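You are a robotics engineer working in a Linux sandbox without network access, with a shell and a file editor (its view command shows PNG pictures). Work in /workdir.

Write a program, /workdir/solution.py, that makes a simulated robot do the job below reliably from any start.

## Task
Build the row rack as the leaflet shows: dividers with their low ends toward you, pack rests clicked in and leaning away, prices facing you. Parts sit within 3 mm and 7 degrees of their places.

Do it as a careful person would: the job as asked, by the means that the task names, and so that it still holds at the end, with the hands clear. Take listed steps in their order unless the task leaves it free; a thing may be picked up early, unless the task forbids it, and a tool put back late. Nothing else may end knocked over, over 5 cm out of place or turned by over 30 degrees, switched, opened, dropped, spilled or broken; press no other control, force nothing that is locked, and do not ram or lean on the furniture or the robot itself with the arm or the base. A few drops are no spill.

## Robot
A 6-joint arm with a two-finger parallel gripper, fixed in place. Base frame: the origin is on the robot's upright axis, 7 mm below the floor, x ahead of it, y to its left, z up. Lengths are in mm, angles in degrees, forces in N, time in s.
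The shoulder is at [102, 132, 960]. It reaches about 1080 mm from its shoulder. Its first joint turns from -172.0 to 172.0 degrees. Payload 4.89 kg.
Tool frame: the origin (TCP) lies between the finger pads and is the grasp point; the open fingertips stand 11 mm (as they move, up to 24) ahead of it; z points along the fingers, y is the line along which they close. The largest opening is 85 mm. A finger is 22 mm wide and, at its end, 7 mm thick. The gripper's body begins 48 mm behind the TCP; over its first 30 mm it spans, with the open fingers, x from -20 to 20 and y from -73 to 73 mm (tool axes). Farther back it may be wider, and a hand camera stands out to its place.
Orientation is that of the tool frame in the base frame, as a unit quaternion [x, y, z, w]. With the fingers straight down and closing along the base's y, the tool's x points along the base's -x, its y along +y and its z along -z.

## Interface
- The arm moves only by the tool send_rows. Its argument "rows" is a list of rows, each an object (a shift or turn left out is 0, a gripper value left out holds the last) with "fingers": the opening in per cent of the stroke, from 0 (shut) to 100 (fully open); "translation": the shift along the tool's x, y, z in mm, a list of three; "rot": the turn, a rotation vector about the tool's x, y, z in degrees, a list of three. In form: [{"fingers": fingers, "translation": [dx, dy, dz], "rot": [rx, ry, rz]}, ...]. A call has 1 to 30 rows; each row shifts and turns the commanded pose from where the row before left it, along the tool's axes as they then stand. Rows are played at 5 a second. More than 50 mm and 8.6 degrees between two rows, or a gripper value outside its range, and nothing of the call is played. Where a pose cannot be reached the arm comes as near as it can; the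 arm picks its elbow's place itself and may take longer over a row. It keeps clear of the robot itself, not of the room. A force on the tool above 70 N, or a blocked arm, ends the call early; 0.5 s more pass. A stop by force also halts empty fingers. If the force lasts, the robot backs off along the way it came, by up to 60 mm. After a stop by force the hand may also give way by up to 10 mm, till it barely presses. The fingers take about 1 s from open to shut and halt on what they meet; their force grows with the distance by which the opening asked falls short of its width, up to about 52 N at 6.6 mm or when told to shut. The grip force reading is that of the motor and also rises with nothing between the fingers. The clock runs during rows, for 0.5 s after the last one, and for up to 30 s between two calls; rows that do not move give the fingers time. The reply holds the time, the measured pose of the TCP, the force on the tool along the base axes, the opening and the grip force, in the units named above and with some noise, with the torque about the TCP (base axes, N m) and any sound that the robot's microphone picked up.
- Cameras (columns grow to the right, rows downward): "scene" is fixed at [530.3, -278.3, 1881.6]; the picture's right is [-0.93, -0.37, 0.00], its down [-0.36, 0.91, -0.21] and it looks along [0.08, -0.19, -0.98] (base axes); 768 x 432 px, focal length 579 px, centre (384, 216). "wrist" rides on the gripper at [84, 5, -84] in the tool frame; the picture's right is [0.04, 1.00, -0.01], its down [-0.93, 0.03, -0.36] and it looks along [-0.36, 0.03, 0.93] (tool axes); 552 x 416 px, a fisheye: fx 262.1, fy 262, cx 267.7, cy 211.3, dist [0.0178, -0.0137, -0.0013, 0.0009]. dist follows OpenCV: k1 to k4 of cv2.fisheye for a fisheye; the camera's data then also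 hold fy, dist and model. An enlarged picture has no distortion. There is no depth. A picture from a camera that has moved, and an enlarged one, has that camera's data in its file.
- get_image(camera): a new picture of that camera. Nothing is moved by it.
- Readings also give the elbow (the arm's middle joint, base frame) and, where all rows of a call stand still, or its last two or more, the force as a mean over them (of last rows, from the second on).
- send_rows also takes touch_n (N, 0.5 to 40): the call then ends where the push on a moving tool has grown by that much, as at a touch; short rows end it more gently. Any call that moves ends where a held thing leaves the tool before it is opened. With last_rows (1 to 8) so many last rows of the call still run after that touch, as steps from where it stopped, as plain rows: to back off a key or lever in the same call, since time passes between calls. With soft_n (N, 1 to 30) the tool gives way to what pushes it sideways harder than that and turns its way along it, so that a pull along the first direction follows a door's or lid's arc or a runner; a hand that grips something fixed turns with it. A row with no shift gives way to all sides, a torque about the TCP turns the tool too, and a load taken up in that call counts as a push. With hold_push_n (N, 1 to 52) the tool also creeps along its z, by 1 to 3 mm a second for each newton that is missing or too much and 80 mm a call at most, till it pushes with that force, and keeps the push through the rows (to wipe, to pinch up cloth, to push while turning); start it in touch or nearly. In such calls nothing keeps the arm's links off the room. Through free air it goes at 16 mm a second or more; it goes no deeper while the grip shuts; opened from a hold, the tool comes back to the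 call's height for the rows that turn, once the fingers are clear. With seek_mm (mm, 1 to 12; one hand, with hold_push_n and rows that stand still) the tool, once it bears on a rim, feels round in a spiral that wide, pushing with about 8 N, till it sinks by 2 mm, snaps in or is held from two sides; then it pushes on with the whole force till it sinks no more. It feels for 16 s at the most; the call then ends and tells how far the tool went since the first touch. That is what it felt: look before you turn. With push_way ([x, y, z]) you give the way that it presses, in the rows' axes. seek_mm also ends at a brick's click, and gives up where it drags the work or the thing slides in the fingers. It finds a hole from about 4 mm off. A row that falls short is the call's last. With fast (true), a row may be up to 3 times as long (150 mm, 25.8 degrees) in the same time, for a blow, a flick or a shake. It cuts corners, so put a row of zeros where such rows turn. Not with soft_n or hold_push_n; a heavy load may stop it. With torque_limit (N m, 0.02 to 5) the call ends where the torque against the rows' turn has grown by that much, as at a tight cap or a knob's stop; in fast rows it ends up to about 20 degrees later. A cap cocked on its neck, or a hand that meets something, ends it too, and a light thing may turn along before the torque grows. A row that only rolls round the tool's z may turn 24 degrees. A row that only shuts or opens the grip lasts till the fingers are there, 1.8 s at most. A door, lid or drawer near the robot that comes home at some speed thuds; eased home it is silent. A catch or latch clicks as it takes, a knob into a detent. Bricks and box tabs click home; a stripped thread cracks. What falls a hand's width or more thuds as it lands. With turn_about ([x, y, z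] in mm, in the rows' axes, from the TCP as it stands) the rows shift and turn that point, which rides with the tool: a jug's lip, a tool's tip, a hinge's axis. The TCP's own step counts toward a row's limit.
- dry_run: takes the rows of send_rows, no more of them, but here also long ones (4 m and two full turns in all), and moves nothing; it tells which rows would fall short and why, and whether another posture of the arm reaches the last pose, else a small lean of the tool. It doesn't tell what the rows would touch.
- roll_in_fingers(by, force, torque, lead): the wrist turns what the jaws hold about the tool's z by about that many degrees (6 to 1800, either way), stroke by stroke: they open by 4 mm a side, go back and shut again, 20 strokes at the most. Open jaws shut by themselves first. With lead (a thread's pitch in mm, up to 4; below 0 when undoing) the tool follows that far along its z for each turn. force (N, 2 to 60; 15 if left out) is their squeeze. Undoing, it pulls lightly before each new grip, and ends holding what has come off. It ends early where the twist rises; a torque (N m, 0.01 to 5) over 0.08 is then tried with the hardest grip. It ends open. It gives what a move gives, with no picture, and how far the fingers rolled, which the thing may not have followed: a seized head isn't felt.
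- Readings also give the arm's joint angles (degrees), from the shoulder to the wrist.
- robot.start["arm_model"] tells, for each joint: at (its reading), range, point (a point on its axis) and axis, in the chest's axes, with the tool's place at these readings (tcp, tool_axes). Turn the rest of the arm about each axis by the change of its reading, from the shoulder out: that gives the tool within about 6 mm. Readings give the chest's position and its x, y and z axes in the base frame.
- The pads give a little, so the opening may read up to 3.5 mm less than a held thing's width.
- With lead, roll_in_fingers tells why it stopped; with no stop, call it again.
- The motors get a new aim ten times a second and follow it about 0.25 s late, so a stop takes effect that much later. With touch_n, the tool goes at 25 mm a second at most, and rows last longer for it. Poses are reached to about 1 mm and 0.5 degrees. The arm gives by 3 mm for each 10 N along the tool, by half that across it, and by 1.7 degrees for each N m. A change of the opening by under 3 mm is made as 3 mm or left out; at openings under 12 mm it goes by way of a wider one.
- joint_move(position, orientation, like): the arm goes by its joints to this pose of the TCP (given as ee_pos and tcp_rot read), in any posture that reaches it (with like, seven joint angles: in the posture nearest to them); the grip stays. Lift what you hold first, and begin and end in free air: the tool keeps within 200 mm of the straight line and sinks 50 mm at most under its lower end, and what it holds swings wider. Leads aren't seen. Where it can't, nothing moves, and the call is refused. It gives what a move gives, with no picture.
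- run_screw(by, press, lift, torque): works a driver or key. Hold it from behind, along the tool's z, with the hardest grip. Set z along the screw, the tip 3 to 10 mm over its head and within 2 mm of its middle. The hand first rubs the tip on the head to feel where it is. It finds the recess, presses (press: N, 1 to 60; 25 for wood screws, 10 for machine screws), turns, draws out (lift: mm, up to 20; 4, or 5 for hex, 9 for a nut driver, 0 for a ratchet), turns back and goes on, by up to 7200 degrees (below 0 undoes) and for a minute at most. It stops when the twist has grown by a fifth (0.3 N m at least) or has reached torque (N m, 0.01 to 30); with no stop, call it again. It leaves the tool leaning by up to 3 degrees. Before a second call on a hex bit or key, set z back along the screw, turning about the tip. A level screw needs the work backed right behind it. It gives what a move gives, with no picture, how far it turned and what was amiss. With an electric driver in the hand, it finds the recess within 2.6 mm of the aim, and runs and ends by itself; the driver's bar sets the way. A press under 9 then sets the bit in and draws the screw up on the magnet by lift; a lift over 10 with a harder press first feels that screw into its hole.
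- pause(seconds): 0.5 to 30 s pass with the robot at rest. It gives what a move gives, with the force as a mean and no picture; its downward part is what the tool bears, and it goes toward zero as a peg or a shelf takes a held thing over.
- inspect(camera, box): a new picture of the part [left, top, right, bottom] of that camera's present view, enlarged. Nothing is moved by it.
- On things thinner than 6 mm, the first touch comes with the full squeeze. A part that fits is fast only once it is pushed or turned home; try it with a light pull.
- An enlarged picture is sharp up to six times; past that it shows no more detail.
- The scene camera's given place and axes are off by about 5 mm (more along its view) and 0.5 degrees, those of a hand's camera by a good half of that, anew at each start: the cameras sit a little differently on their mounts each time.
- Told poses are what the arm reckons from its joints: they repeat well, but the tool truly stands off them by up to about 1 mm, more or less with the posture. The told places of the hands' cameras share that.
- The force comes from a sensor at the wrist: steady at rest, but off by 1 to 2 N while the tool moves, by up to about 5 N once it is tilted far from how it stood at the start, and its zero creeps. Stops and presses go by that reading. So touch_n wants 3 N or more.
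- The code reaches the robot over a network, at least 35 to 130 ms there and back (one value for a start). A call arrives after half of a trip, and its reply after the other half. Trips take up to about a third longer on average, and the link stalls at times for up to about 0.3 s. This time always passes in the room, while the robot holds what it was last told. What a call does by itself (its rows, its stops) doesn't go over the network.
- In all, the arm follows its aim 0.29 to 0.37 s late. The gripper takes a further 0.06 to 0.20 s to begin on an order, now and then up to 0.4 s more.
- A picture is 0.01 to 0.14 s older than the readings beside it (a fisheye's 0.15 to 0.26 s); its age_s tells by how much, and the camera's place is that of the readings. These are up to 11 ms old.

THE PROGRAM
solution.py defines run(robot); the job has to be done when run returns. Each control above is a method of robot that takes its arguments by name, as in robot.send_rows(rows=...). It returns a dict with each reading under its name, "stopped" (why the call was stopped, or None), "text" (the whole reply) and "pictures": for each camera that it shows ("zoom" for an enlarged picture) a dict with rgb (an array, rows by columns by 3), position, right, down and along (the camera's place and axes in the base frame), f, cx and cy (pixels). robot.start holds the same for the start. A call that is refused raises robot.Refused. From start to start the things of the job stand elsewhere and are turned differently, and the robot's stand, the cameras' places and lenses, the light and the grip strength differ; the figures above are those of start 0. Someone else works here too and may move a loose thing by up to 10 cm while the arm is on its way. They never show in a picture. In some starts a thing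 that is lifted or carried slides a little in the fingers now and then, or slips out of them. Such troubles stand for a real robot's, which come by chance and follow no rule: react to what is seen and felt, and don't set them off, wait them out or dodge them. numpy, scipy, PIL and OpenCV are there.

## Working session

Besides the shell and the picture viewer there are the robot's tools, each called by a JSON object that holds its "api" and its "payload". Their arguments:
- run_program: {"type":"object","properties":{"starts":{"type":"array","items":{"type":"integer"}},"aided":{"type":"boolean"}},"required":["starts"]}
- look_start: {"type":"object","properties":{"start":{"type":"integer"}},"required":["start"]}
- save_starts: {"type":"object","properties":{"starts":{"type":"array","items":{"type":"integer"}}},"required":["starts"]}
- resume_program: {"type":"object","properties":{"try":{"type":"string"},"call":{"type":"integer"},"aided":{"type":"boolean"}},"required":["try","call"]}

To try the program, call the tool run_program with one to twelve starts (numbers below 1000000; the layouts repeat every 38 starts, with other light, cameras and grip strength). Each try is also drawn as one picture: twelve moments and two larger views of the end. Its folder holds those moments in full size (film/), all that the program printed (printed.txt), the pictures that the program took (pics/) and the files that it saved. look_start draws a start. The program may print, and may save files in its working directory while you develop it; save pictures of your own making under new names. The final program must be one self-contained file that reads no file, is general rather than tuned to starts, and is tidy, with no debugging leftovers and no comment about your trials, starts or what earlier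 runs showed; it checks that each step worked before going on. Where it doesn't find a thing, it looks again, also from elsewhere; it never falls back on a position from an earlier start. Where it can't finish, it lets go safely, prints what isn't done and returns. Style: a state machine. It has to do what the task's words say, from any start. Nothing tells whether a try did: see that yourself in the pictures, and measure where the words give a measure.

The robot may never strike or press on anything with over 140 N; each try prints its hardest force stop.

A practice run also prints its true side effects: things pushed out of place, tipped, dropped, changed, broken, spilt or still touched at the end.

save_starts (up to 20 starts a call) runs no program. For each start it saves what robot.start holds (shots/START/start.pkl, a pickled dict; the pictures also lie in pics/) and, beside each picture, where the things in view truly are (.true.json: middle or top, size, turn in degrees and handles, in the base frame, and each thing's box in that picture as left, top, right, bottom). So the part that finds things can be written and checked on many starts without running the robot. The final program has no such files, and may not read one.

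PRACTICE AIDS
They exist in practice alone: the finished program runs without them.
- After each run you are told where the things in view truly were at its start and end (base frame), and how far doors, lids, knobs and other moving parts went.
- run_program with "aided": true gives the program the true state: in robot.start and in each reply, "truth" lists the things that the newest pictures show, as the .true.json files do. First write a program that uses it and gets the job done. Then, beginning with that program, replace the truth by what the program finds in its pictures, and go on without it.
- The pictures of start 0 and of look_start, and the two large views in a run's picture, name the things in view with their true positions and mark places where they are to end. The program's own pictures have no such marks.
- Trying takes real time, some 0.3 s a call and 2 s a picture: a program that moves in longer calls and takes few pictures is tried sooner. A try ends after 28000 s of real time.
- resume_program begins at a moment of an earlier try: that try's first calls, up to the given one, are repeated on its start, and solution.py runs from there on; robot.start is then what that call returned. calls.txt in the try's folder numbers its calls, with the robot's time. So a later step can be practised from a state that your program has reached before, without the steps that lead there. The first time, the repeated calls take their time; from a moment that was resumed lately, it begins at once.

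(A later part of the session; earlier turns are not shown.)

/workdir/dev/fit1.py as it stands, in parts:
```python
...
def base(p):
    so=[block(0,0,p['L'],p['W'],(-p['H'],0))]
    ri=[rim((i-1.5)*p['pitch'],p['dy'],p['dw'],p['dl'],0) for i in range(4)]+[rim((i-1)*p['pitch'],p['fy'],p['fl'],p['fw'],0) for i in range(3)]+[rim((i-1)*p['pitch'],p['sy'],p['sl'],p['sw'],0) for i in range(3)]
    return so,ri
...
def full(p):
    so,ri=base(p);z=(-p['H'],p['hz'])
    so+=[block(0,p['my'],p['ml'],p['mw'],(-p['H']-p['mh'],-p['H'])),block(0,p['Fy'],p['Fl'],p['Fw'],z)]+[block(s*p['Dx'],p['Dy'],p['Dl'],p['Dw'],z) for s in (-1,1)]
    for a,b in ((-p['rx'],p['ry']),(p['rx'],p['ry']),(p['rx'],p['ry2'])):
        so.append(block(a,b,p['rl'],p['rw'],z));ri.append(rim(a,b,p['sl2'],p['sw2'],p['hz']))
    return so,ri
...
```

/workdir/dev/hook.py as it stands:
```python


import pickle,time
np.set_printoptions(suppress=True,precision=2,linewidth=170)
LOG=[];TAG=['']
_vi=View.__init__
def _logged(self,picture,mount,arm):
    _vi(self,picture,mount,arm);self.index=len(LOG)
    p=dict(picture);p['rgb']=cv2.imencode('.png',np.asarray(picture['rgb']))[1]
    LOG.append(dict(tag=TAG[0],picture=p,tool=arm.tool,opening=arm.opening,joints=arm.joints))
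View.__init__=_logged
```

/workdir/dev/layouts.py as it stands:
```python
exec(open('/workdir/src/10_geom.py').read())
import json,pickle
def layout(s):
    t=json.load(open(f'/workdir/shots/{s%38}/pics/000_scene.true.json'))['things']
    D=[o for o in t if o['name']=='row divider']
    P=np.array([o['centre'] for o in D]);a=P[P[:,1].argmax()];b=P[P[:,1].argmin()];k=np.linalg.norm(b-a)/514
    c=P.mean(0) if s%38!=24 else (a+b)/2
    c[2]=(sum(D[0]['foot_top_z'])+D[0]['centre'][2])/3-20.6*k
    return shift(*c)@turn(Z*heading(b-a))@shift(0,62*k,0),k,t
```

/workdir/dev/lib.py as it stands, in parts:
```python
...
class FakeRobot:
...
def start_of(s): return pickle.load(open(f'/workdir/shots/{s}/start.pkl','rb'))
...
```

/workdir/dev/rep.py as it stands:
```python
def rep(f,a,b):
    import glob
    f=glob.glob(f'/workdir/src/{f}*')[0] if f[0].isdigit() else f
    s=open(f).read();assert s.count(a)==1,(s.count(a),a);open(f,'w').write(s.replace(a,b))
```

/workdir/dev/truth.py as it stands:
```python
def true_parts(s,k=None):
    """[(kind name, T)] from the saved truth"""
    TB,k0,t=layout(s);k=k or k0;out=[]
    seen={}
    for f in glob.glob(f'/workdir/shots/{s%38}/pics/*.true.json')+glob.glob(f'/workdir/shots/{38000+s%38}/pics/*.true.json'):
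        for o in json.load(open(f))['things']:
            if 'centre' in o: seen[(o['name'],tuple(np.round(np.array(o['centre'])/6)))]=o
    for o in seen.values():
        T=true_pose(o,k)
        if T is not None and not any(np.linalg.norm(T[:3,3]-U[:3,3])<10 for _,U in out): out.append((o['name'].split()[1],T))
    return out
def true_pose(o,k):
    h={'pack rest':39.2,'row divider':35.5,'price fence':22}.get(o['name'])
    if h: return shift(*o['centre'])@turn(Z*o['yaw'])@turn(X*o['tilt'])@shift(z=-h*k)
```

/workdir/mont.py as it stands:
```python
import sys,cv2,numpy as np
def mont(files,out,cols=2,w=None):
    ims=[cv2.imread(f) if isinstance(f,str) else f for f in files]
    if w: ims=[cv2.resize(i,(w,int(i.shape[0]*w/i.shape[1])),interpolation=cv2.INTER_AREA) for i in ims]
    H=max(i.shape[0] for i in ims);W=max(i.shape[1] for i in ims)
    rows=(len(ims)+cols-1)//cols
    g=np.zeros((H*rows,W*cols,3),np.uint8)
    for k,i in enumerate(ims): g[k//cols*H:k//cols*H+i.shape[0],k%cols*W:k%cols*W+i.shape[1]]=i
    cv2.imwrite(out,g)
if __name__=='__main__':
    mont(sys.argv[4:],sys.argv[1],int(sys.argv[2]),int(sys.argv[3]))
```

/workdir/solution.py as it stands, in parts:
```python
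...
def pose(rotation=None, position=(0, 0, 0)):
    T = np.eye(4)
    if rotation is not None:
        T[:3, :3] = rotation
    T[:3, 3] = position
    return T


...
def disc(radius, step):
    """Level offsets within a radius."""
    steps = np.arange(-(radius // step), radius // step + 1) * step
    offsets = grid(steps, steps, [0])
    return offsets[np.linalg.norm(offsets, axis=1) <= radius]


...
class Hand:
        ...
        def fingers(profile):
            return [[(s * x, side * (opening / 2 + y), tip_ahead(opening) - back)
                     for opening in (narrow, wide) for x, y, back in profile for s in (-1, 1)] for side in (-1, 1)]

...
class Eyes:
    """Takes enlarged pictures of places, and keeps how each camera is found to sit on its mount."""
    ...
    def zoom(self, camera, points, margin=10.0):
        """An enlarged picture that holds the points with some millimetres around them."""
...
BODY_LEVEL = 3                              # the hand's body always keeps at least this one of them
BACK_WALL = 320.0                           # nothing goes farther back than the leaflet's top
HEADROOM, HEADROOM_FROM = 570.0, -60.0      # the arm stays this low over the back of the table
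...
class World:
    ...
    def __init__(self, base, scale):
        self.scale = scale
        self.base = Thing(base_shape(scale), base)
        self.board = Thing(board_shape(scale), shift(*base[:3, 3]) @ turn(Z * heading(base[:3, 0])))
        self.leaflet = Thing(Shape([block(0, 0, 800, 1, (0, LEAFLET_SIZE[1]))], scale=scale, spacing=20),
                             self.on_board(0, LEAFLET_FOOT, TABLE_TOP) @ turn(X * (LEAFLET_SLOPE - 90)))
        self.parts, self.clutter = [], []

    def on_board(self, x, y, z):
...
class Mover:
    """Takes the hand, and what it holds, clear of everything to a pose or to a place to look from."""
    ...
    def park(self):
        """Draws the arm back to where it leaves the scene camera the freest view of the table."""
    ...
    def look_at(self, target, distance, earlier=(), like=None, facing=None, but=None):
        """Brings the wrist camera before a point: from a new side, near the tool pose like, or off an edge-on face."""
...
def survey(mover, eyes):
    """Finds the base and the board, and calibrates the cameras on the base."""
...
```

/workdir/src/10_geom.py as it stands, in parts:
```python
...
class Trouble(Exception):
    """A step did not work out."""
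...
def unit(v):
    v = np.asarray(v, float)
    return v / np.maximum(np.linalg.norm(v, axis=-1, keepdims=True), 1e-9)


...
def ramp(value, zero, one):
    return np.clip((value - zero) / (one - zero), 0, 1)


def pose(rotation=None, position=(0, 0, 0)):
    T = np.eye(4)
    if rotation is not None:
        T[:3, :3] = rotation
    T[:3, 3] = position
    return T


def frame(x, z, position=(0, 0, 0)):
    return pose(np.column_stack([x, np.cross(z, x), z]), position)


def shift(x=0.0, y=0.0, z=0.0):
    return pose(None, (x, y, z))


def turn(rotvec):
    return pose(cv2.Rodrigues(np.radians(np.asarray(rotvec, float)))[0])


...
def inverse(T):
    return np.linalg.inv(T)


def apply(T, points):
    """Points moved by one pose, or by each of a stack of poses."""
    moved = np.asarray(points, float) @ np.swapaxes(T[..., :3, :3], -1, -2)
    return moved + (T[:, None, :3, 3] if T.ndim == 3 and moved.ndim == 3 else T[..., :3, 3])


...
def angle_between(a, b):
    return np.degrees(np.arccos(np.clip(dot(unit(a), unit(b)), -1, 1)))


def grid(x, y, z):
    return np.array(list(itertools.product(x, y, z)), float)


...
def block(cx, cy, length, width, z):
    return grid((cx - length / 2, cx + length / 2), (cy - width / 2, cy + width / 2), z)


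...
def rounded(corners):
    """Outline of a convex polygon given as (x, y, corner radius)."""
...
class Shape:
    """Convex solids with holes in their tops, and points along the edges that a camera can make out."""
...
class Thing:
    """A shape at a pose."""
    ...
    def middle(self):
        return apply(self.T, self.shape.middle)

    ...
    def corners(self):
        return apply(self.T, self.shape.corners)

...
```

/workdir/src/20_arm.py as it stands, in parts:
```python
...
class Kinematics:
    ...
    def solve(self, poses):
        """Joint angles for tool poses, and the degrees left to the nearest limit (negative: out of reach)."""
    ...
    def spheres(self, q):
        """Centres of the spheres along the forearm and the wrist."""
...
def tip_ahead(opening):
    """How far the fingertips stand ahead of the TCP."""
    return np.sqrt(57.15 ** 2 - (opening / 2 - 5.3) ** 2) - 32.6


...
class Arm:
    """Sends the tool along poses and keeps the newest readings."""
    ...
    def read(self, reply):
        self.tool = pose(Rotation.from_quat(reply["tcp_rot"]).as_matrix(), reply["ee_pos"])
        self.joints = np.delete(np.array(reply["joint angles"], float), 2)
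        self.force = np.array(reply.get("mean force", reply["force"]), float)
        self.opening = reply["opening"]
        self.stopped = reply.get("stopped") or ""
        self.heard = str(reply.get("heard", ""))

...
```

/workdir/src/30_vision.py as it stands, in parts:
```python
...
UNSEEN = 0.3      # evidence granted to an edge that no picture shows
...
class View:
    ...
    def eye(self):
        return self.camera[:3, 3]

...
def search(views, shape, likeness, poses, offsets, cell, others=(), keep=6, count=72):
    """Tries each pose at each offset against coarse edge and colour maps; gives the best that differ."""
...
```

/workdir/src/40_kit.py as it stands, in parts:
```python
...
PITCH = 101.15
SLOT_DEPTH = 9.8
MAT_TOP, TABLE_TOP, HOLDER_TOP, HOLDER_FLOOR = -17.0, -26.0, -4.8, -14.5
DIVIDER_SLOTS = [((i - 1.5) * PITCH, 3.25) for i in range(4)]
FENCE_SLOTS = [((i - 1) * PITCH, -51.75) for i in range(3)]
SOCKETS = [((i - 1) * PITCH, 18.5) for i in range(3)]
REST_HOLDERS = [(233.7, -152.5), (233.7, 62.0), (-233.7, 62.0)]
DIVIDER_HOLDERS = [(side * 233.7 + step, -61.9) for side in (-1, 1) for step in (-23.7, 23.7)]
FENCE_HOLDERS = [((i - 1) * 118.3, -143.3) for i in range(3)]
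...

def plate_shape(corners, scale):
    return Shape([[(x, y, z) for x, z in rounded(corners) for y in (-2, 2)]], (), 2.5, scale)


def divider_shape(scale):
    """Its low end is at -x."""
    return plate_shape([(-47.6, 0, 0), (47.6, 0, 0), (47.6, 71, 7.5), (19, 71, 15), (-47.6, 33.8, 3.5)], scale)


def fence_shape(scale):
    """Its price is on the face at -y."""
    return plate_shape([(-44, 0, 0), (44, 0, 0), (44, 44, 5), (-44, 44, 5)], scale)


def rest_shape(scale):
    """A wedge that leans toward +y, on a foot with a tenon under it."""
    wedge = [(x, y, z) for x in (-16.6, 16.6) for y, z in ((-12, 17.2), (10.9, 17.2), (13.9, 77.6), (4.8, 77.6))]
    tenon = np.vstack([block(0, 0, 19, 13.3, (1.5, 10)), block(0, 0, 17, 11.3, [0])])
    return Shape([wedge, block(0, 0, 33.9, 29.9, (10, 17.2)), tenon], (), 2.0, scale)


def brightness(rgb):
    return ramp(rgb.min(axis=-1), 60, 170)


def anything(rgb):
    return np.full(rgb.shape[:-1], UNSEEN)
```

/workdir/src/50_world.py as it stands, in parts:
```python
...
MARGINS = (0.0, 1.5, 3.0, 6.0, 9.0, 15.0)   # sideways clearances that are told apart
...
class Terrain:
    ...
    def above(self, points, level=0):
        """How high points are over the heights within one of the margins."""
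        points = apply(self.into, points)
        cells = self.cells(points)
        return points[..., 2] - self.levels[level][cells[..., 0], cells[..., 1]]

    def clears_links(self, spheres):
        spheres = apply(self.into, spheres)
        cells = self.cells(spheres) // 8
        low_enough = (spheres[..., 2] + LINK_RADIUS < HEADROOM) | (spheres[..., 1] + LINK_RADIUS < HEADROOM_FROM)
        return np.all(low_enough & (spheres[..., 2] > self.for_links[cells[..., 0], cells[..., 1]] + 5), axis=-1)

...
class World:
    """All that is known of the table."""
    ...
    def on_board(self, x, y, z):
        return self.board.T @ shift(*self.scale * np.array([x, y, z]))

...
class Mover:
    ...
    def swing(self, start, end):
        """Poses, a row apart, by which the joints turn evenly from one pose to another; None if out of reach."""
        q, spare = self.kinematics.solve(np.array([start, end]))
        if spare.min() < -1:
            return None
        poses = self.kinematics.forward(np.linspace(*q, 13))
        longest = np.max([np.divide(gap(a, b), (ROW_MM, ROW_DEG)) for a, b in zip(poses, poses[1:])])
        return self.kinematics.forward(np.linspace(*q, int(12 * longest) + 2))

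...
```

View /tmp/m.png

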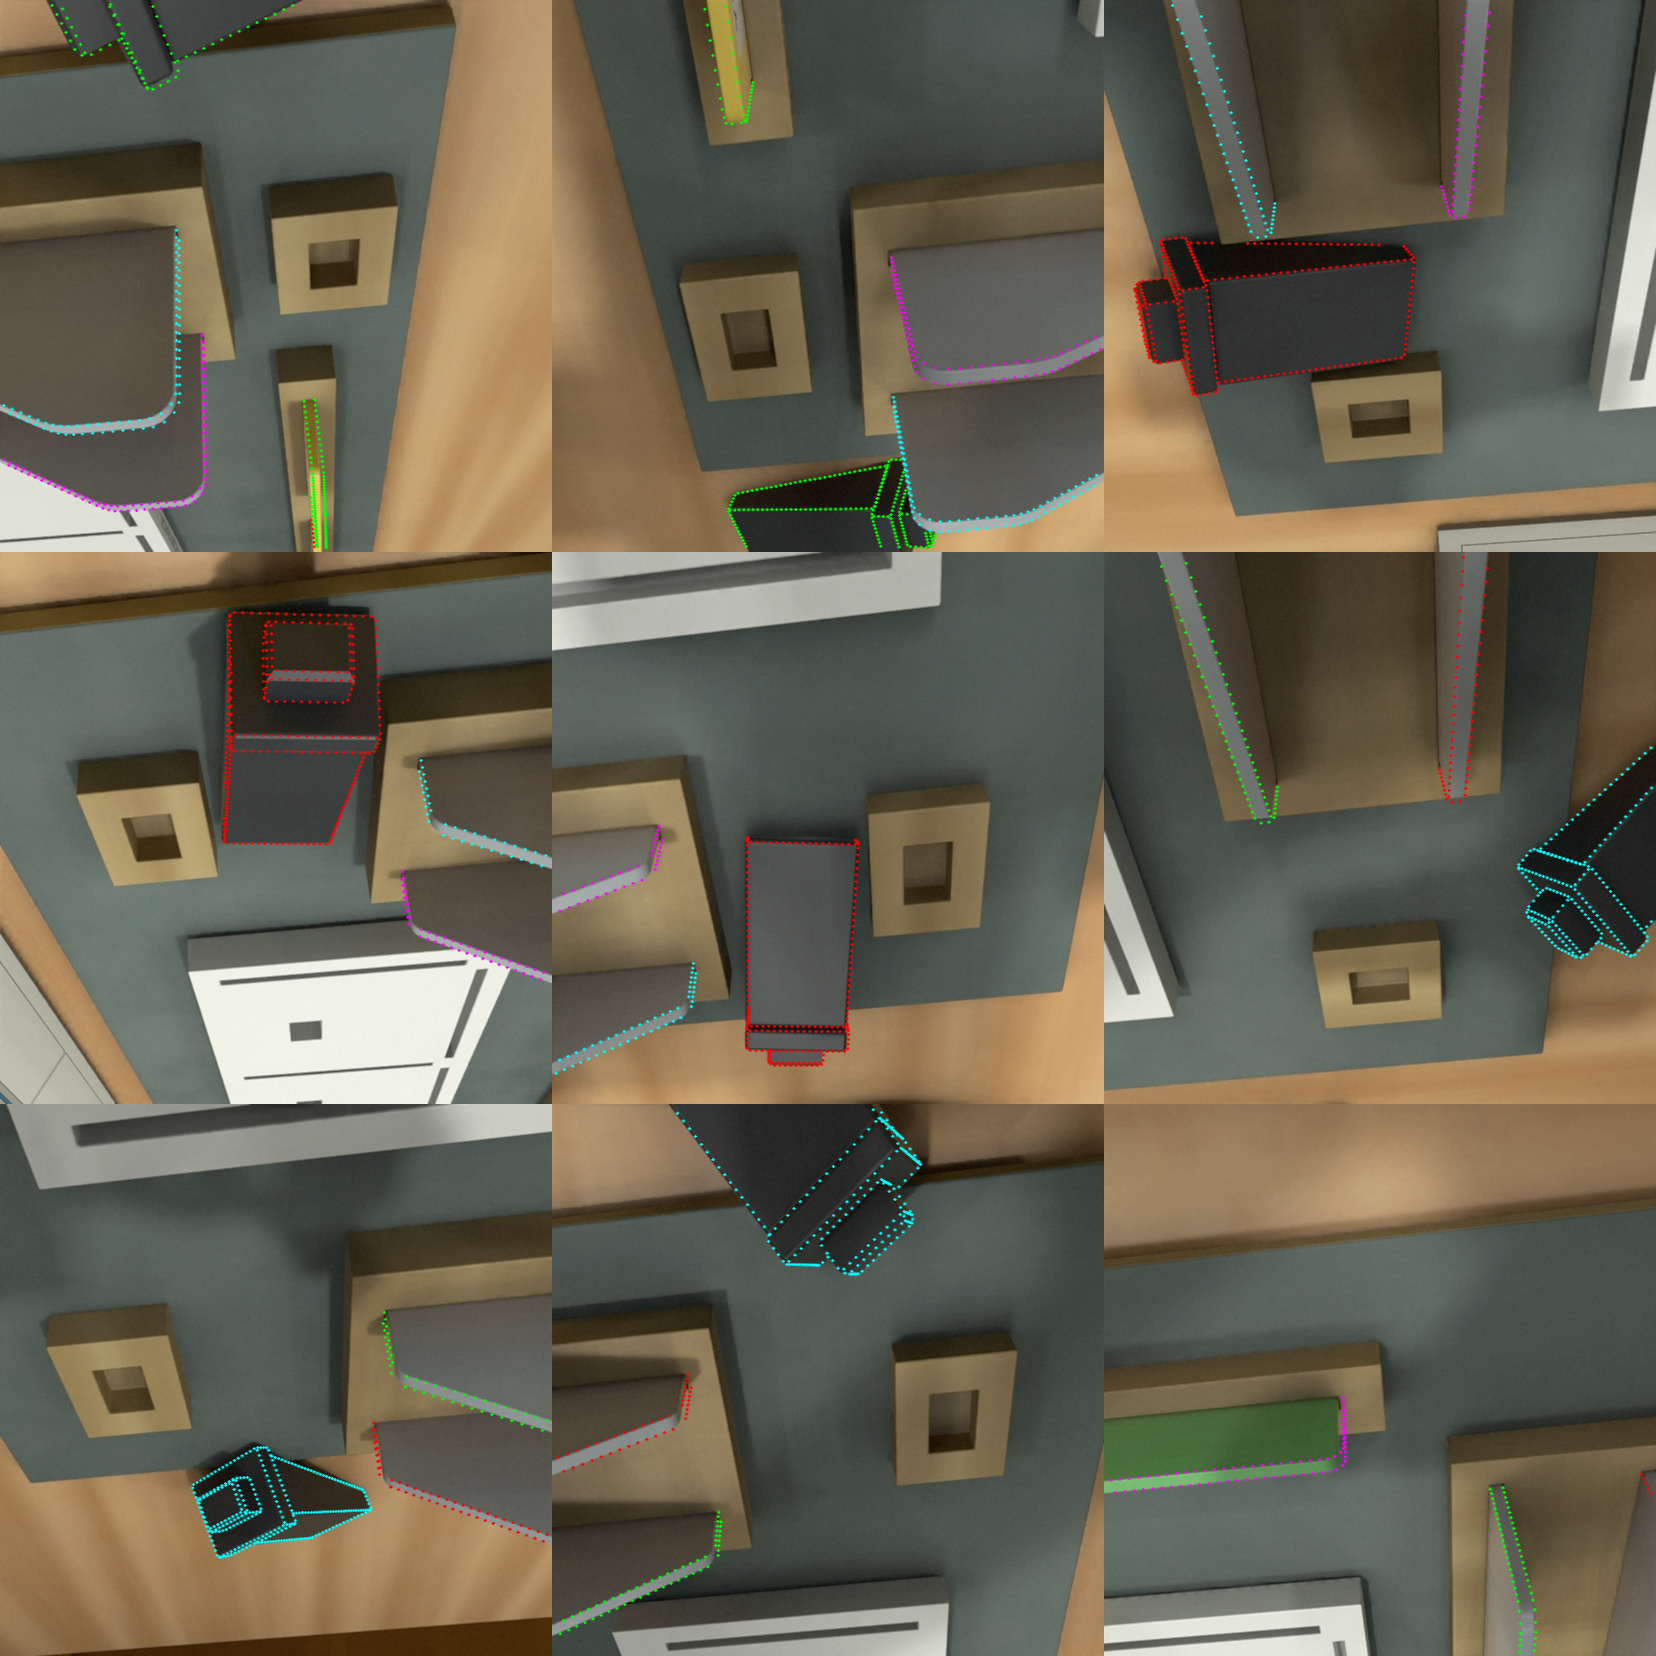

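```bash
cd /workdir && python - <<'E'
s=open('src/40_kit.py').read()
s=s[:s.index('def plate_shape(')]+'''def plate_shape(corners, scale):
    return Shape([[(x, y, z) for x, z in rounded(corners) for y in (-PLATE / 2, PLATE / 2)]], (), 2.5, scale)


def brightness(rgb):
    return ramp(rgb.min(axis=-1), 60, 170)


def anything(rgb):
    return np.full(rgb.shape[:-1], UNSEEN)


def chroma(rgb):
    """Colour without brightness, as a complex number: the angle is the hue, the size the saturation."""
    return rgb @ np.exp(2j * np.pi * np.arange(3) / 3) / (rgb.max(axis=-1) + 12)


def blackness(rgb):
    return ramp(rgb.max(axis=-1), 130, 45) * ramp(np.abs(chroma(rgb)), 0.4, 0.2)


def greyness(rgb):
    return ramp(rgb.max(axis=-1), 215, 170) * ramp(np.abs(chroma(rgb)), 0.35, 0.15)


def hue_likeness(colour):
    return lambda rgb: ramp(np.abs(np.angle(chroma(rgb) / colour, deg=True)), 40, 12) * ramp(np.abs(chroma(rgb)), 0.15, 0.35)


class Kind:
    """A kind of part: its shape, the ways it lies on a flat top, and the ways to grip it."""

    def __init__(self, name, shape, arm):
        self.name, self.shape, self.arm = name, shape, arm
        self.probes = np.vstack([shape.corners, shape.points[::6]])
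        self.grips, self.widths, self.costs = np.zeros((0, 4, 4)), np.zeros(0), np.zeros(0)
        self.lying = []

    def lies_on(self, *sides):
        """Notes the poses in which the part lies on those faces of its hull that look most nearly to the sides."""
        faces = ConvexHull(self.shape.corners).equations
        for side in sides:
            down = faces[np.argmax(faces[:, :3] @ side), :3]
            T = inverse(frame(unit(np.cross(down, Z if abs(down[2]) < 0.9 else Y)), -down, self.shape.middle))
            self.lying.append(shift(z=-apply(T, self.shape.corners)[:, 2].min()) @ T)

    def add_grips(self, closing, width, way, anchors, depths, swing, cost=0.0):
        """Adds grips that come in along a way, or swung off it, and reach some depth past an anchor point."""
        scale = self.shape.scale
        hand, pad = self.arm.hand(scale * width + CLEARANCE), grid(range(-10, 11, 2), [0], range(-30, 0))
        found = []
        for anchor, depth, angle, side in itertools.product(anchors, depths, range(-swing, swing + 1, 8), (-1, 1)):
            z, tilt = apply(turn(closing * angle), unit(way)), np.radians(abs(angle))
            tip = scale * np.array(anchor) + z * (scale * depth - PAD / 2 * np.sin(tilt)) / np.cos(tilt)
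            at_tip = frame(np.cross(side * closing, z), z, tip)
            grip = at_tip @ shift(z=-tip_ahead(scale * width))
            area = 2 * np.sum(self.shape.distance(apply(at_tip, pad)) < 0)
            if hand.shape.distance(apply(inverse(grip), self.probes)).min() > 2:
                found.append((grip, scale * width, cost + 40 * ramp(area, 420, 60) ** 2))
        old = (self.grips, self.widths, self.costs)
        self.grips, self.widths, self.costs = (np.concatenate(pair) for pair in zip(old, zip(*found)))


def rest_kind(scale, arm):
    """A wedge that leans toward +y, on a foot with a tenon under it."""
    wedge = [(x, y, z) for x in (-16.6, 16.6) for y, z in ((-12, 17.2), (10.9, 17.2), (13.9, 77.6), (4.8, 77.6))]
    tenon = np.vstack([block(0, 0, 19, 13.3, (1.5, 10)), block(0, 0, 17, 11.3, [0])])
    kind = Kind("pack rest", Shape([wedge, block(0, 0, 33.9, 29.9, (10, 17.2)), tenon], (), 2.0, scale), arm)
    front, back = unit((0, -0.94, 0.33)), unit((0, 1, 0.02))
    kind.lies_on(front, back, X, -X)
    kind.add_grips(X, 33.6, front, [(0, 1.5, 30), (0, 2.5, 38), (0, 4.5, 47)], (6.5, 4), 72)
    kind.add_grips(X, 33.6, back, [(0, 4, 30), (0, 5, 42)], (6.5, 4), 72)
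    kind.add_grips(X, 33.6, -Z, [(0, 4, 55)], (13,), 40)
    kind.add_grips(unit((0, 1, -0.16)), 18.5, X, [(0, 3.8, 46)], (10,), 64, 40)
    kind.add_grips(unit((0, 1, -0.16)), 18.5, -X, [(0, 3.8, 46)], (10,), 64, 40)
    return kind


def divider_kind(scale, arm):
    """A plate whose low end is at -x."""
    outline = [(-47.6, 0, 0), (47.6, 0, 0), (47.6, 71, 7.5), (19, 71, 15), (-47.6, 33.8, 3.5)]
    kind = Kind("divider", plate_shape(outline, scale), arm)
    kind.lies_on(Y, -Y, -Z)
    kind.add_grips(Y, PLATE, -Z, [(-8, 0, 42), (8, 0, 50), (28, 0, 56)], (11, 4), 56)
    for way in (Y, -Y):
        kind.add_grips(Z, 71, way, [(31, 0, 35.5)], (1.2,), 48, 40)
    return kind


def fence_kind(scale, arm):
    """A plate whose price is on the face at -y."""
    kind = Kind("fence", plate_shape([(-43.6, 0, 0), (43.6, 0, 0), (43.6, 44, 5), (-43.6, 44, 5)], scale), arm)
    kind.lies_on(Y, -Y, -Z)
    kind.add_grips(Y, PLATE, -Z, [(0, 0, 33)], (10, 4), 48)
    kind.add_grips(Y, PLATE, -Z, [(-26, 0, 33), (26, 0, 33)], (10, 4), 56, 8)
    for way in (Y, -Y):
        kind.add_grips(Z, 44, way, [(-27, 0, 22), (27, 0, 22)], (1.2,), 48, 40)
    return kind
'''
s=s.replace('SLOT_DEPTH = 9.8','PLATE = 3.9\nSLOT_DEPTH = 10.0').replace('(-23.7, 23.7)','(-23.85, 23.85)').replace('118.3','119.2').replace('-4.8, -14.5','-4.8, -14.3')
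open('src/40_kit.py','w').write(s)
exec(open('dev/rep.py').read())
rep('20','''ROW_MM, ROW_DEG''' + ' = 40.0','''PAD = 22.0                    # width of a finger
CLEARANCE = 12.0              # how much wider than a part the fingers are opened
ROW_MM, ROW_DEG = 40.0''')
E
cat > src/70_plan.py <<'E'


# --------------------------------------------------------------------------- planning how a part gets home
# A part that can't be set in with the grip that lifts it is put down on the way and taken anew: one hop each time.

HOVER = 40.0      # how far off a grip or a place the hand stops to look
HOP_COST = 70.0


class Place:
    """A pose for a part on the base or the board, sunk some depth into a hole."""

    def __init__(self, host, at, orientation, depth):
        scale = host.shape.scale
        self.host, self.local, self.depth = host, shift(*scale * np.array(at)) @ orientation, scale * depth

    @property
    def T(self):
        return self.host.T @ self.local


def stopovers(world, kind):
    """Groups of places to put a part down on its way; from each group it can go on to an earlier one."""
    board, flips = world.board, [np.eye(4), turn(Z * 180)]
    if kind.name == "pack rest":
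        groups = [[Place(board, (*at, HOLDER_TOP - SLOT_DEPTH), flip, SLOT_DEPTH) for at in REST_HOLDERS for flip in flips]]
    else:
        slots = [(at, flip @ turn(Z * 90)) for at in DIVIDER_HOLDERS for flip in flips]
        slots += [(at, flip) for at in FENCE_HOLDERS for flip in flips if kind.name == "fence"]
        half = kind.shape.corners[:, 0].max()
        ends = [shift(-7, 0, half) @ turn(-Y * 90)] if kind.name == "divider" else [
            shift(-side * kind.shape.middle[2], 0, half) @ turn(Y * side * 90) for side in (-1, 1)]
        groups = [[Place(board, (*at, HOLDER_FLOOR), along @ stance, 12.3) for at, along in slots for stance in stances]
                  for stances in ([np.eye(4)], ends)]
    spots = sorted(grid(range(-150, 251, 100), (-240, -300), [TABLE_TOP]).tolist(), key=lambda at: abs(at[0] - 100))
    return groups + [[Place(board, at, turn(Z * yaw) @ lying, 0) for yaw in range(0, 360, 30) for lying in kind.lying[:4]]
                     for at in spots]


def way_out(tools):
    """The direction nearest to straight up in which open fingers leave a part."""
    closing = tools[..., :3, 1]
    return unit(Z - closing * closing[..., 2:])


def grip_costs(arm, terrain, kind, T, wanted):
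    """How awkward each of the wanted grips is on a part at pose T; infinite where the hand can't get there."""
    costs = np.full(len(kind.grips), np.inf)
    tools = T @ kind.grips
    wanted = wanted & (tools[:, 2, 2] < 0.05) & (np.abs(tools[:, 2, 1]) < 0.8)
    for width in np.unique(kind.widths[wanted]):
        chosen = np.flatnonzero(wanted & (kind.widths == width))
        hand, cost = arm.hand(width, width + CLEARANCE), np.zeros(len(costs))
        for distance in (0, HOVER / 2, HOVER + 20):
            poses = tools[chosen]
            poses[:, :3, 3] += distance * way_out(poses)
            q, spare = arm.kinematics.solve(poses)
            good = (spare > 0) & terrain.clears_links(arm.kinematics.spheres(q))
            chosen, poses, spare = chosen[good], poses[good], spare[good]
            room = terrain.room(poses, hand)
            own = arm.hand(width + CLEARANCE).shape.distance(apply(inverse(poses) @ T, kind.probes))
            cost[chosen] = np.maximum(cost[chosen], 50 * ramp(room, 9, 0) ** 2 + 30 * ramp(spare, 6, 0))
            chosen = chosen[(room >= 0) & (own.min(axis=1, initial=9) > 1)]
        costs[chosen] = cost[chosen] + 0.15 * angle_between(tools[chosen, :3, 2], -Z)
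    return costs


def vacant(terrain, shape, place):
    """Whether nothing but its host is where a part would be at a place."""
    points = apply(place.T, shape.points)
    proud = apply(place.local, shape.points)[:, 2]
    proud = proud - proud.min() - place.depth
    return terrain.above(points[proud > -0.5], 2 if place.depth else len(MARGINS) - 1).min() > -2.5


def plan_hop(arm, world, part, takes):
    """The grip and the place of the first hop on the cheapest way home, given what each grip costs to take now."""
    kind, terrain = part.kind, world.terrain(but=part)
    onward, targets = np.full(len(takes), np.inf), np.full(len(takes), None)
    for stage, group in enumerate([[part.home], *stopovers(world, kind)]):
        if np.min(takes + onward) < (min(stage, 3) + 0.3) * 1.3 * HOP_COST:
            break
        known = onward.copy()
        for place in group:
            if place is part.home or vacant(terrain, kind.shape, place):
                wanted = np.isfinite(takes) | np.isfinite(known) | (place.depth > 0)
                here = grip_costs(arm, terrain, kind, place.T, wanted)
                here = here + kind.costs + (0 if place is part.home else HOP_COST + np.min(here + known))
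                targets[here < onward], onward = place, np.minimum(here, onward)
    best = np.argmin(takes + onward)
    if not np.isfinite(takes[best] + onward[best]):
        raise Trouble(f"there is no way to take the {kind.name} home")
    part.plan_cost = takes[best] + onward[best]
    return best, targets[best]
E
cat > dev/t_plan.py <<'E'
exec(open('/workdir/dev/lib.py').read())
class Part(Thing):
    def __init__(s,kind,T): Thing.__init__(s,kind.shape,T);s.kind=kind
for s in eval(sys.argv[1]):
    if s==24: continue
    arm=Arm(FakeRobot(start_of(s)));TB,k,t=layout(s);TB=TB@shift(z=-1);w=World(TB,k)
    t0=time.time();K=dict(rest=rest_kind(k,arm),divider=divider_kind(k,arm),fence=fence_kind(k,arm))
    w.leaflet.T=w.on_board(0,0,-500)
    w.parts=[Part(K[n],T) for n,T in true_parts(s)]
    print(s,'J1',apply(inverse(TB),arm.kinematics.origin).round(),len(w.parts))
    for name,slots,o in (('rest',SOCKETS,0),('divider',DIVIDER_SLOTS,90),('fence',FENCE_SLOTS,0)):
        P=sorted([p for p in w.parts if p.kind is K[name]],key=lambda p:apply(inverse(TB),p.middle)[0]);txt=''
        for p,at in zip(P,slots):
            p.home=Place(w.base,(*at,-SLOT_DEPTH),turn(Z*o),SLOT_DEPTH);t0=time.time()
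            line=f'  {name} {apply(inverse(TB),p.middle).round()[:2]}';hops=0
            try:
              for hops in range(1,6):
                takes=grip_costs(arm,w.terrain(p),p.kind,p.T,True)
                g,pl=plan_hop(arm,w,p,takes)
                line+=' >[%.0f/%.0f t%.0f-%.0f] %s'%(takes[g],p.plan_cost,angle_between((p.T@p.kind.grips[g])[:3,2],-Z),angle_between((pl.T@p.kind.grips[g])[:3,2],-Z),pl.local[:2,3].round());p.T=pl.T
                if pl is p.home: break
            except Trouble as e: line+=' FAIL takes %d'%np.isfinite(takes).sum();p.T=p.home.T;hops=9
            if name=='rest' or hops>1 or p.plan_cost>40: print(line,'%.1fs'%(time.time()-t0))
E
python dev/t_plan.py "range(4)"
```

```text
0 J1 [ 158. -818.  188.] 10
  rest [-338.   88.] >[6/187 t39-41] [  86. -237.] >[7/103 t47-61] [ 231. -151.] >[0/0 t0-0] [-100.   18.] 1.6s
  rest [277. 121.] >[1/178 t8-17] [  86. -237.] >[7/103 t47-61] [ 231. -151.] >[0/0 t0-0] [ 0. 18.] 1.6s
  rest [343. -18.] >[0/174 t1-1] [  86. -237.] >[7/103 t47-61] [ 231. -151.] >[0/0 t0-0] [100.  18.] 2.2s
1 J1 [ 189. -635.  190.] 10
  rest [-295.  146.] >[51/231 t7-9] [  89. -246.] >[9/106 t63-45] [ 239. -156.] >[0/0 t0-0] [-103.   19.] 1.9s
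  rest [264. 120.] >[0/179 t0-9] [  89. -246.] >[9/106 t63-45] [ 239. -156.] >[0/0 t0-0] [ 0. 19.] 2.4s
  rest [ 280. -205.] >[10/125 t65-37] [ 239. -156.] >[0/0 t0-0] [103.  19.] 0.7s
2 J1 [ 289. -747.  194.] 10
  rest [-186.   75.] >[3/186 t22-9] [  80. -215.] >[9/110 t63-45] [ 227. -148.] >[0/0 t0-0] [-98.  18.] 1.8s
  rest [ 10. 103.] >[0/194 t2-1] [  84. -233.] >[9/121 t63-45] [ 227. -148.] >[0/11 t0-0] [ 0. 18.] 2.1s
  rest [ 445. -171.] >[10/145 t65-45] [ 227. -148.] >[32/35 t16-16] [98. 18.] 0.6s
3 J1 [ 184. -705.  200.] 10
  rest [-325.   50.] >[0/176 t0-9] [  86. -231.] >[9/104 t63-45] [ 244. -159.] >[0/0 t0-0] [-106.   19.] 1.9s
  rest [281.  91.] >[31/147 t57-53] [ 244. -159.] >[0/0 t0-0] [ 0. 19.] 0.6s
  rest [330. -48.] FAIL takes 0 4.8s
```

```bash
cd /workdir && (python dev/t_plan.py "range(3,20)" > /tmp/p1.txt & python dev/t_plan.py "range(20,38)" > /tmp/p2.txt; wait); cat /tmp/p1.txt /tmp/p2.txt | python -c "
import sys,re
h=''
for l in sys.stdin:
    if l[0]!=' ': h=l.strip();continue
    m=re.search(r'>\[(\d+)/(\d+)',l)
    if 'FAIL' in l or 'rest' not in l or int(m[1])>30 or int(m[2])>230: print(h,l.rstrip()[:130])
"
```

```text
3 J1 [ 184. -705.  200.] 10   rest [281.  91.] >[31/147 t57-53] [ 244. -159.] >[0/0 t0-0] [ 0. 19.] 0.6s
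3 J1 [ 184. -705.  200.] 10   rest [330. -48.] FAIL takes 0 4.9s
7 J1 [ 136. -695.  191.] 10   rest [333. -93.] >[43/139 t57-53] [ 237. -155.] >[0/0 t0-0] [103.  19.] 0.8s
7 J1 [ 136. -695.  191.] 10   fence [-150. -109.] FAIL takes 0 17.7s
8 J1 [ 186. -656.  199.] 10   rest [ 289. -194.] >[37/152 t56-53] [ 232. -152.] >[0/0 t0-0] [ 0. 18.] 0.7s
9 J1 [ 295. -795.  190.] 10   divider [-266.  -64.] >[1/75 t8-8] [  52. -248.] >[1/2 t8-8] [-157.    3.] 1.7s
11 J1 [  34. -810.  199.] 10   rest [-326.  104.] FAIL takes 0 5.9s
12 J1 [  17. -780.  196.] 10   rest [291. 110.] FAIL takes 0 6.9s
14 J1 [ 174. -623.  196.] 10   rest [-286.   82.] FAIL takes 0 4.6s
14 J1 [ 174. -623.  196.] 10   rest [284.  59.] >[41/262 t41-39] [  83. -226.] >[9/113 t63-45] [ 238. -155.] >[0/0 t0-0] [ 0. 19.] 1.7s
15 J1 [ 245. -618.  202.] 10   rest [232.  23.] FAIL takes 0 4.5s
17 J1 [  60. -623.  195.] 10   rest [315. -81.] FAIL takes 0 5.4s
18 J1 [ 129. -736.  198.] 10   rest [310. 118.] >[31/149 t57-53] [ 232. -151.] >[0/0 t0-0] [100.  18.] 0.7s
25 J1 [ 193. -702.  196.] 10   rest [-298.  143.] FAIL takes 0 4.2s
26 J1 [  49. -804.  189.] 10   rest [274.  85.] FAIL takes 0 6.0s
27 J1 [ 214. -630.  203.] 10   rest [317.  13.] FAIL takes 0 4.6s
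28 J1 [ 208. -624.  205.] 10   rest [253.  13.] FAIL takes 1 4.5s
29 J1 [   8. -671.  200.] 10   rest [-5. 91.] FAIL takes 0 4.3s
29 J1 [   8. -671.  200.] 10   rest [ 281. -187.] >[31/128 t56-53] [ 233. -152.] >[0/0 t0-0] [101.  18.] 0.8s
30 J1 [ 226. -643.  197.] 10   rest [-185.   72.] FAIL takes 0 4.2s
30 J1 [ 226. -643.  197.] 10   rest [215.  28.] >[58/180 t57-53] [ 242. -158.] >[0/0 t0-0] [ 0. 19.] 0.7s
31 J1 [ 195. -616.  201.] 10   rest [ 266. -209.] FAIL takes 0 4.4s
31 J1 [ 195. -616.  201.] 10   rest [280.  74.] >[55/279 t33-31] [  82. -221.] >[9/122 t63-45] [ 233. -152.] >[0/0 t0-0] [101.  18.] 1.6s
33 J1 [ 147. -770.  205.] 10   rest [313.  19.] FAIL takes 0 5.7s
35 J1 [ 121. -694.  195.] 10   rest [301.  90.] >[36/143 t64-53] [ 229. -149.] >[0/0 t0-0] [ 0. 18.] 0.7s
35 J1 [ 121. -694.  195.] 10   rest [ 320. -105.] >[58/173 t57-53] [ 229. -149.] >[0/0 t0-0] [99. 18.] 0.7s
37 J1 [ 152. -752.  192.] 10   rest [316.  29.] >[51/235 t7-9] [  80. -217.] >[9/109 t63-45] [ 229. -149.] >[0/0 t0-0] [99. 18.] 1.5s
```

```bash
cd /workdir && cat > dev/t_fail.py <<'E'
exec(open('/workdir/dev/lib.py').read())
F=[(3,330,-48),(11,-326,104),(12,291,110),(14,-286,82),(15,232,23),(17,315,-81),(25,-298,143),(26,274,85),(27,317,13),(28,253,13),(29,-5,91),(30,-185,72),(31,266,-209),(33,313,19),(30,215,28)]
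ims=[]
for s,x0,y0 in F:
    TB,k,t=layout(s);best=None
    T=min([T for n,T in true_parts(s)],key=lambda T:np.linalg.norm(apply(inverse(TB)@T,[0,0,39])[:2]-(x0,y0)))
    for s2 in (s,38000+s):
        p=start_of(s2)['pictures']['scene']
        u,v=np.meshgrid(np.linspace(x0-80,x0+80,240),np.linspace(y0+80,y0-80,240))
        P=apply(TB,np.stack([u,v,0*u-5],-1).reshape(-1,3))-p['position']
        z=P@p['along'];x=(P@p['right']/z*p['f']+p['cx']).reshape(u.shape);y=(P@p['down']/z*p['f']+p['cy']).reshape(u.shape)
        im=cv2.remap(p['rgb'][:,:,::-1].copy(),x.astype('f4'),y.astype('f4'),cv2.INTER_CUBIC);cv2.putText(im,'%d z%.0f t%.0f'%(s,apply(inverse(TB)@T,[0,0,39])[2],angle_between(T[:3,2],Z)),(3,18),0,.6,(0,0,255),2);ims.append(im)
mont(ims,'/tmp/m.png',6)
E
python dev/t_fail.py
```

```text
(no output)
```

View /tmp/m.png

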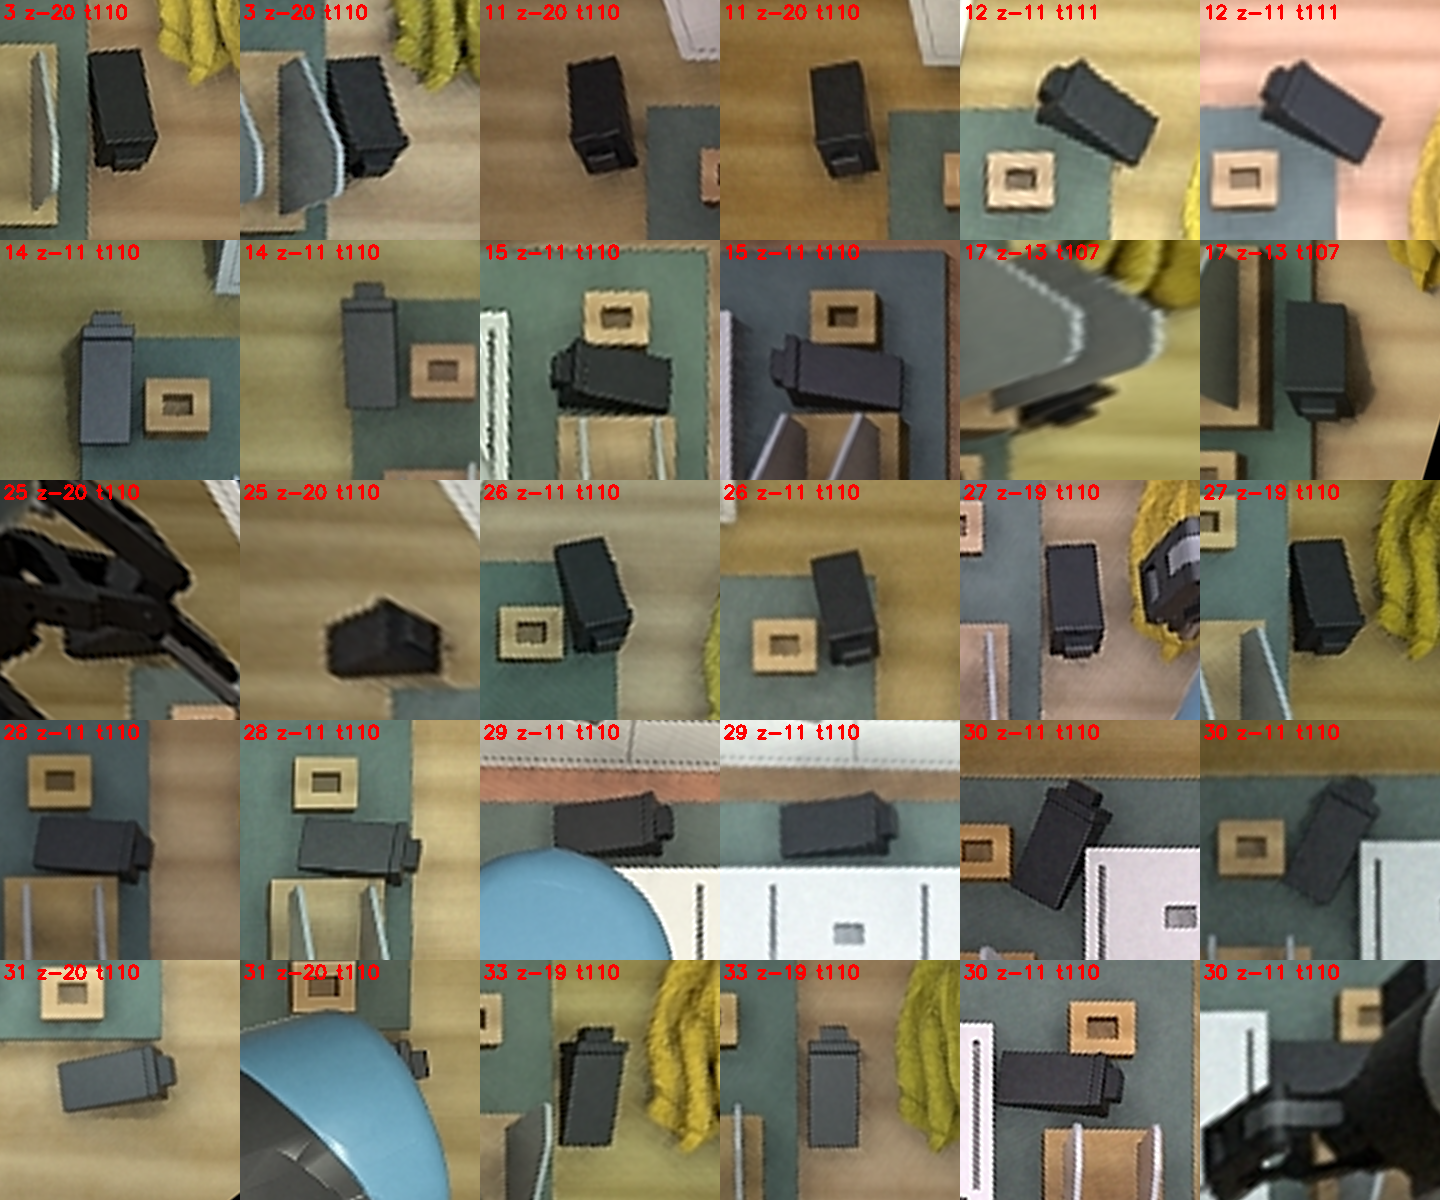

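```bash
cd /workdir && python - <<'E'
exec(open('dev/rep.py').read())
rep('40','''    kind.add_grips(X, 33.6, front, [(0, 1.5, 30), (0, 2.5, 38), (0, 4.5, 47)], (6.5, 4), 72)
    kind.add_grips(X, 33.6, back, [(0, 4, 30), (0, 5, 42)], (6.5, 4), 72)
''','''    for way in (front, back):
        kind.add_grips(X, 33.6, way, [(0, 2.5, 38), (0, 4.5, 47)], (6.5, 4), 72)
        kind.add_grips(X, 33.6, way, [(0, 0, 16), (0, 1.5, 28)], (7, 3, 0, -3, -6), 56, 5)
''')
E
cat > dev/t_plan.sh <<'E'
(python dev/t_plan.py "range(0,19)" > /tmp/p1.txt & python dev/t_plan.py "range(19,38)" > /tmp/p2.txt; wait); cat /tmp/p1.txt /tmp/p2.txt | python -c "
import sys,re
h=''
for l in sys.stdin:
    if l[0]!=' ': h=l.split()[0];continue
    m=re.search(r'>\[(\d+)/(\d+)',l)
    if 'FAIL' in l or 'rest' not in l or int(m[1])>45 or int(m[2])>240: print(h,l.rstrip()[:130])
"
E
sh dev/t_plan.sh
```

```text
7   fence [-150. -109.] FAIL takes 0 16.7s
9   divider [-266.  -64.] >[1/75 t8-8] [  52. -248.] >[1/2 t8-8] [-157.    3.] 1.6s
12   rest [291. 110.] FAIL takes 0 13.0s
15   rest [232.  23.] >[5/249 t33-31] [  89. -244.] >[9/124 t63-45] [ 238. -155.] >[0/0 t0-0] [ 0. 19.] 3.4s
```

```bash
cd /workdir && python - <<'E'
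exec(open('dev/rep.py').read())
s=open('src/40_kit.py').read().replace('kind.lies_on(Y, -Y, -Z)','kind.lies_on(Y, -Y)');open('src/40_kit.py','w').write(s)
rep('70','kind.lying[:4]','kind.lying')
rep('50','''        self.parts, self.clutter = [], []
''','''        self.parts = []
        self.clutter = [Thing(Shape([block(0, 0, 1700, 1200, (0, TALLEST))], spacing=500), self.board.T)]
''')
rep('50','''BACK_WALL =''','''TALLEST = 100.0                             # what has not been looked at is taken to be this high
BACK_WALL =''')
E
cat > src/65_find.py <<'E'


# --------------------------------------------------------------------------- finding the leaflet and the parts

def from_above(world, point, distance, yaw=0, lean=0):
    """A tool pose with the wrist camera about that far from a point, on the builder's side of the fingers."""
    return pose(world.board.T[:3, :3], point) @ turn(Z * yaw) @ frame(-Y, -Z) @ turn(-Y * lean) @ shift(z=85 - distance)


def scene_tiles(mover, eyes):
    """Sharp pictures of the whole table from the scene camera, with the arm out of the way."""
    mover.park()
    return [eyes.zoom("scene", apply(mover.world.board.T, block(x, y, 540, 320, [TABLE_TOP])))
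            for x in (-200, 340) for y in (-250, 70)]


def overviews(mover, eyes):
    """Wide pictures from the wrist camera that together show the table from several sides."""
    world, views = mover.world, []
    for x, y in ((-150, -240), (-240, 0), (20, 20), (260, 40), (470, 0), (440, -220), (170, -240)):
        spot = world.on_board(x, y, MAT_TOP)
        mover.look_at(spot[:3, 3], 330, like=from_above(world, spot[:3, 3], 330))
        views.append(eyes.zoom("wrist", apply(spot, disc(300, 100))))
    return views
E
cat > dev/collect.py <<'E'
def run(robot):
    arm=Arm(robot);eyes=Eyes(robot,arm);mover=Mover(arm,eyes);t0=time.time();out={}
    try:
        mover.park();TAG[0]='survey'
        w,vs=survey(mover,eyes)
        out=dict(base=w.base.T,board=w.board.T,scale=w.scale,mounts=eyes.mounts)
        TAG[0]='over';overviews(mover,eyes)
        TAG[0]='tile';scene_tiles(mover,eyes)
    finally:
        out['log']=LOG;out['start']=robot.start;pickle.dump(out,open('log.pkl','wb'))
E
cat src/*.py dev/hook.py dev/collect.py > solution.py; python -c "
exec(open('dev/lib.py').read())
a=Arm(FakeRobot(start_of(0)));print(a.kinematics.low,a.kinematics.high)"
```

```text
[-167.5  -92.5   14.   -63.5   18.  -172.5] [167.5 109.5 161.5 270.5 162.  172.5]
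```

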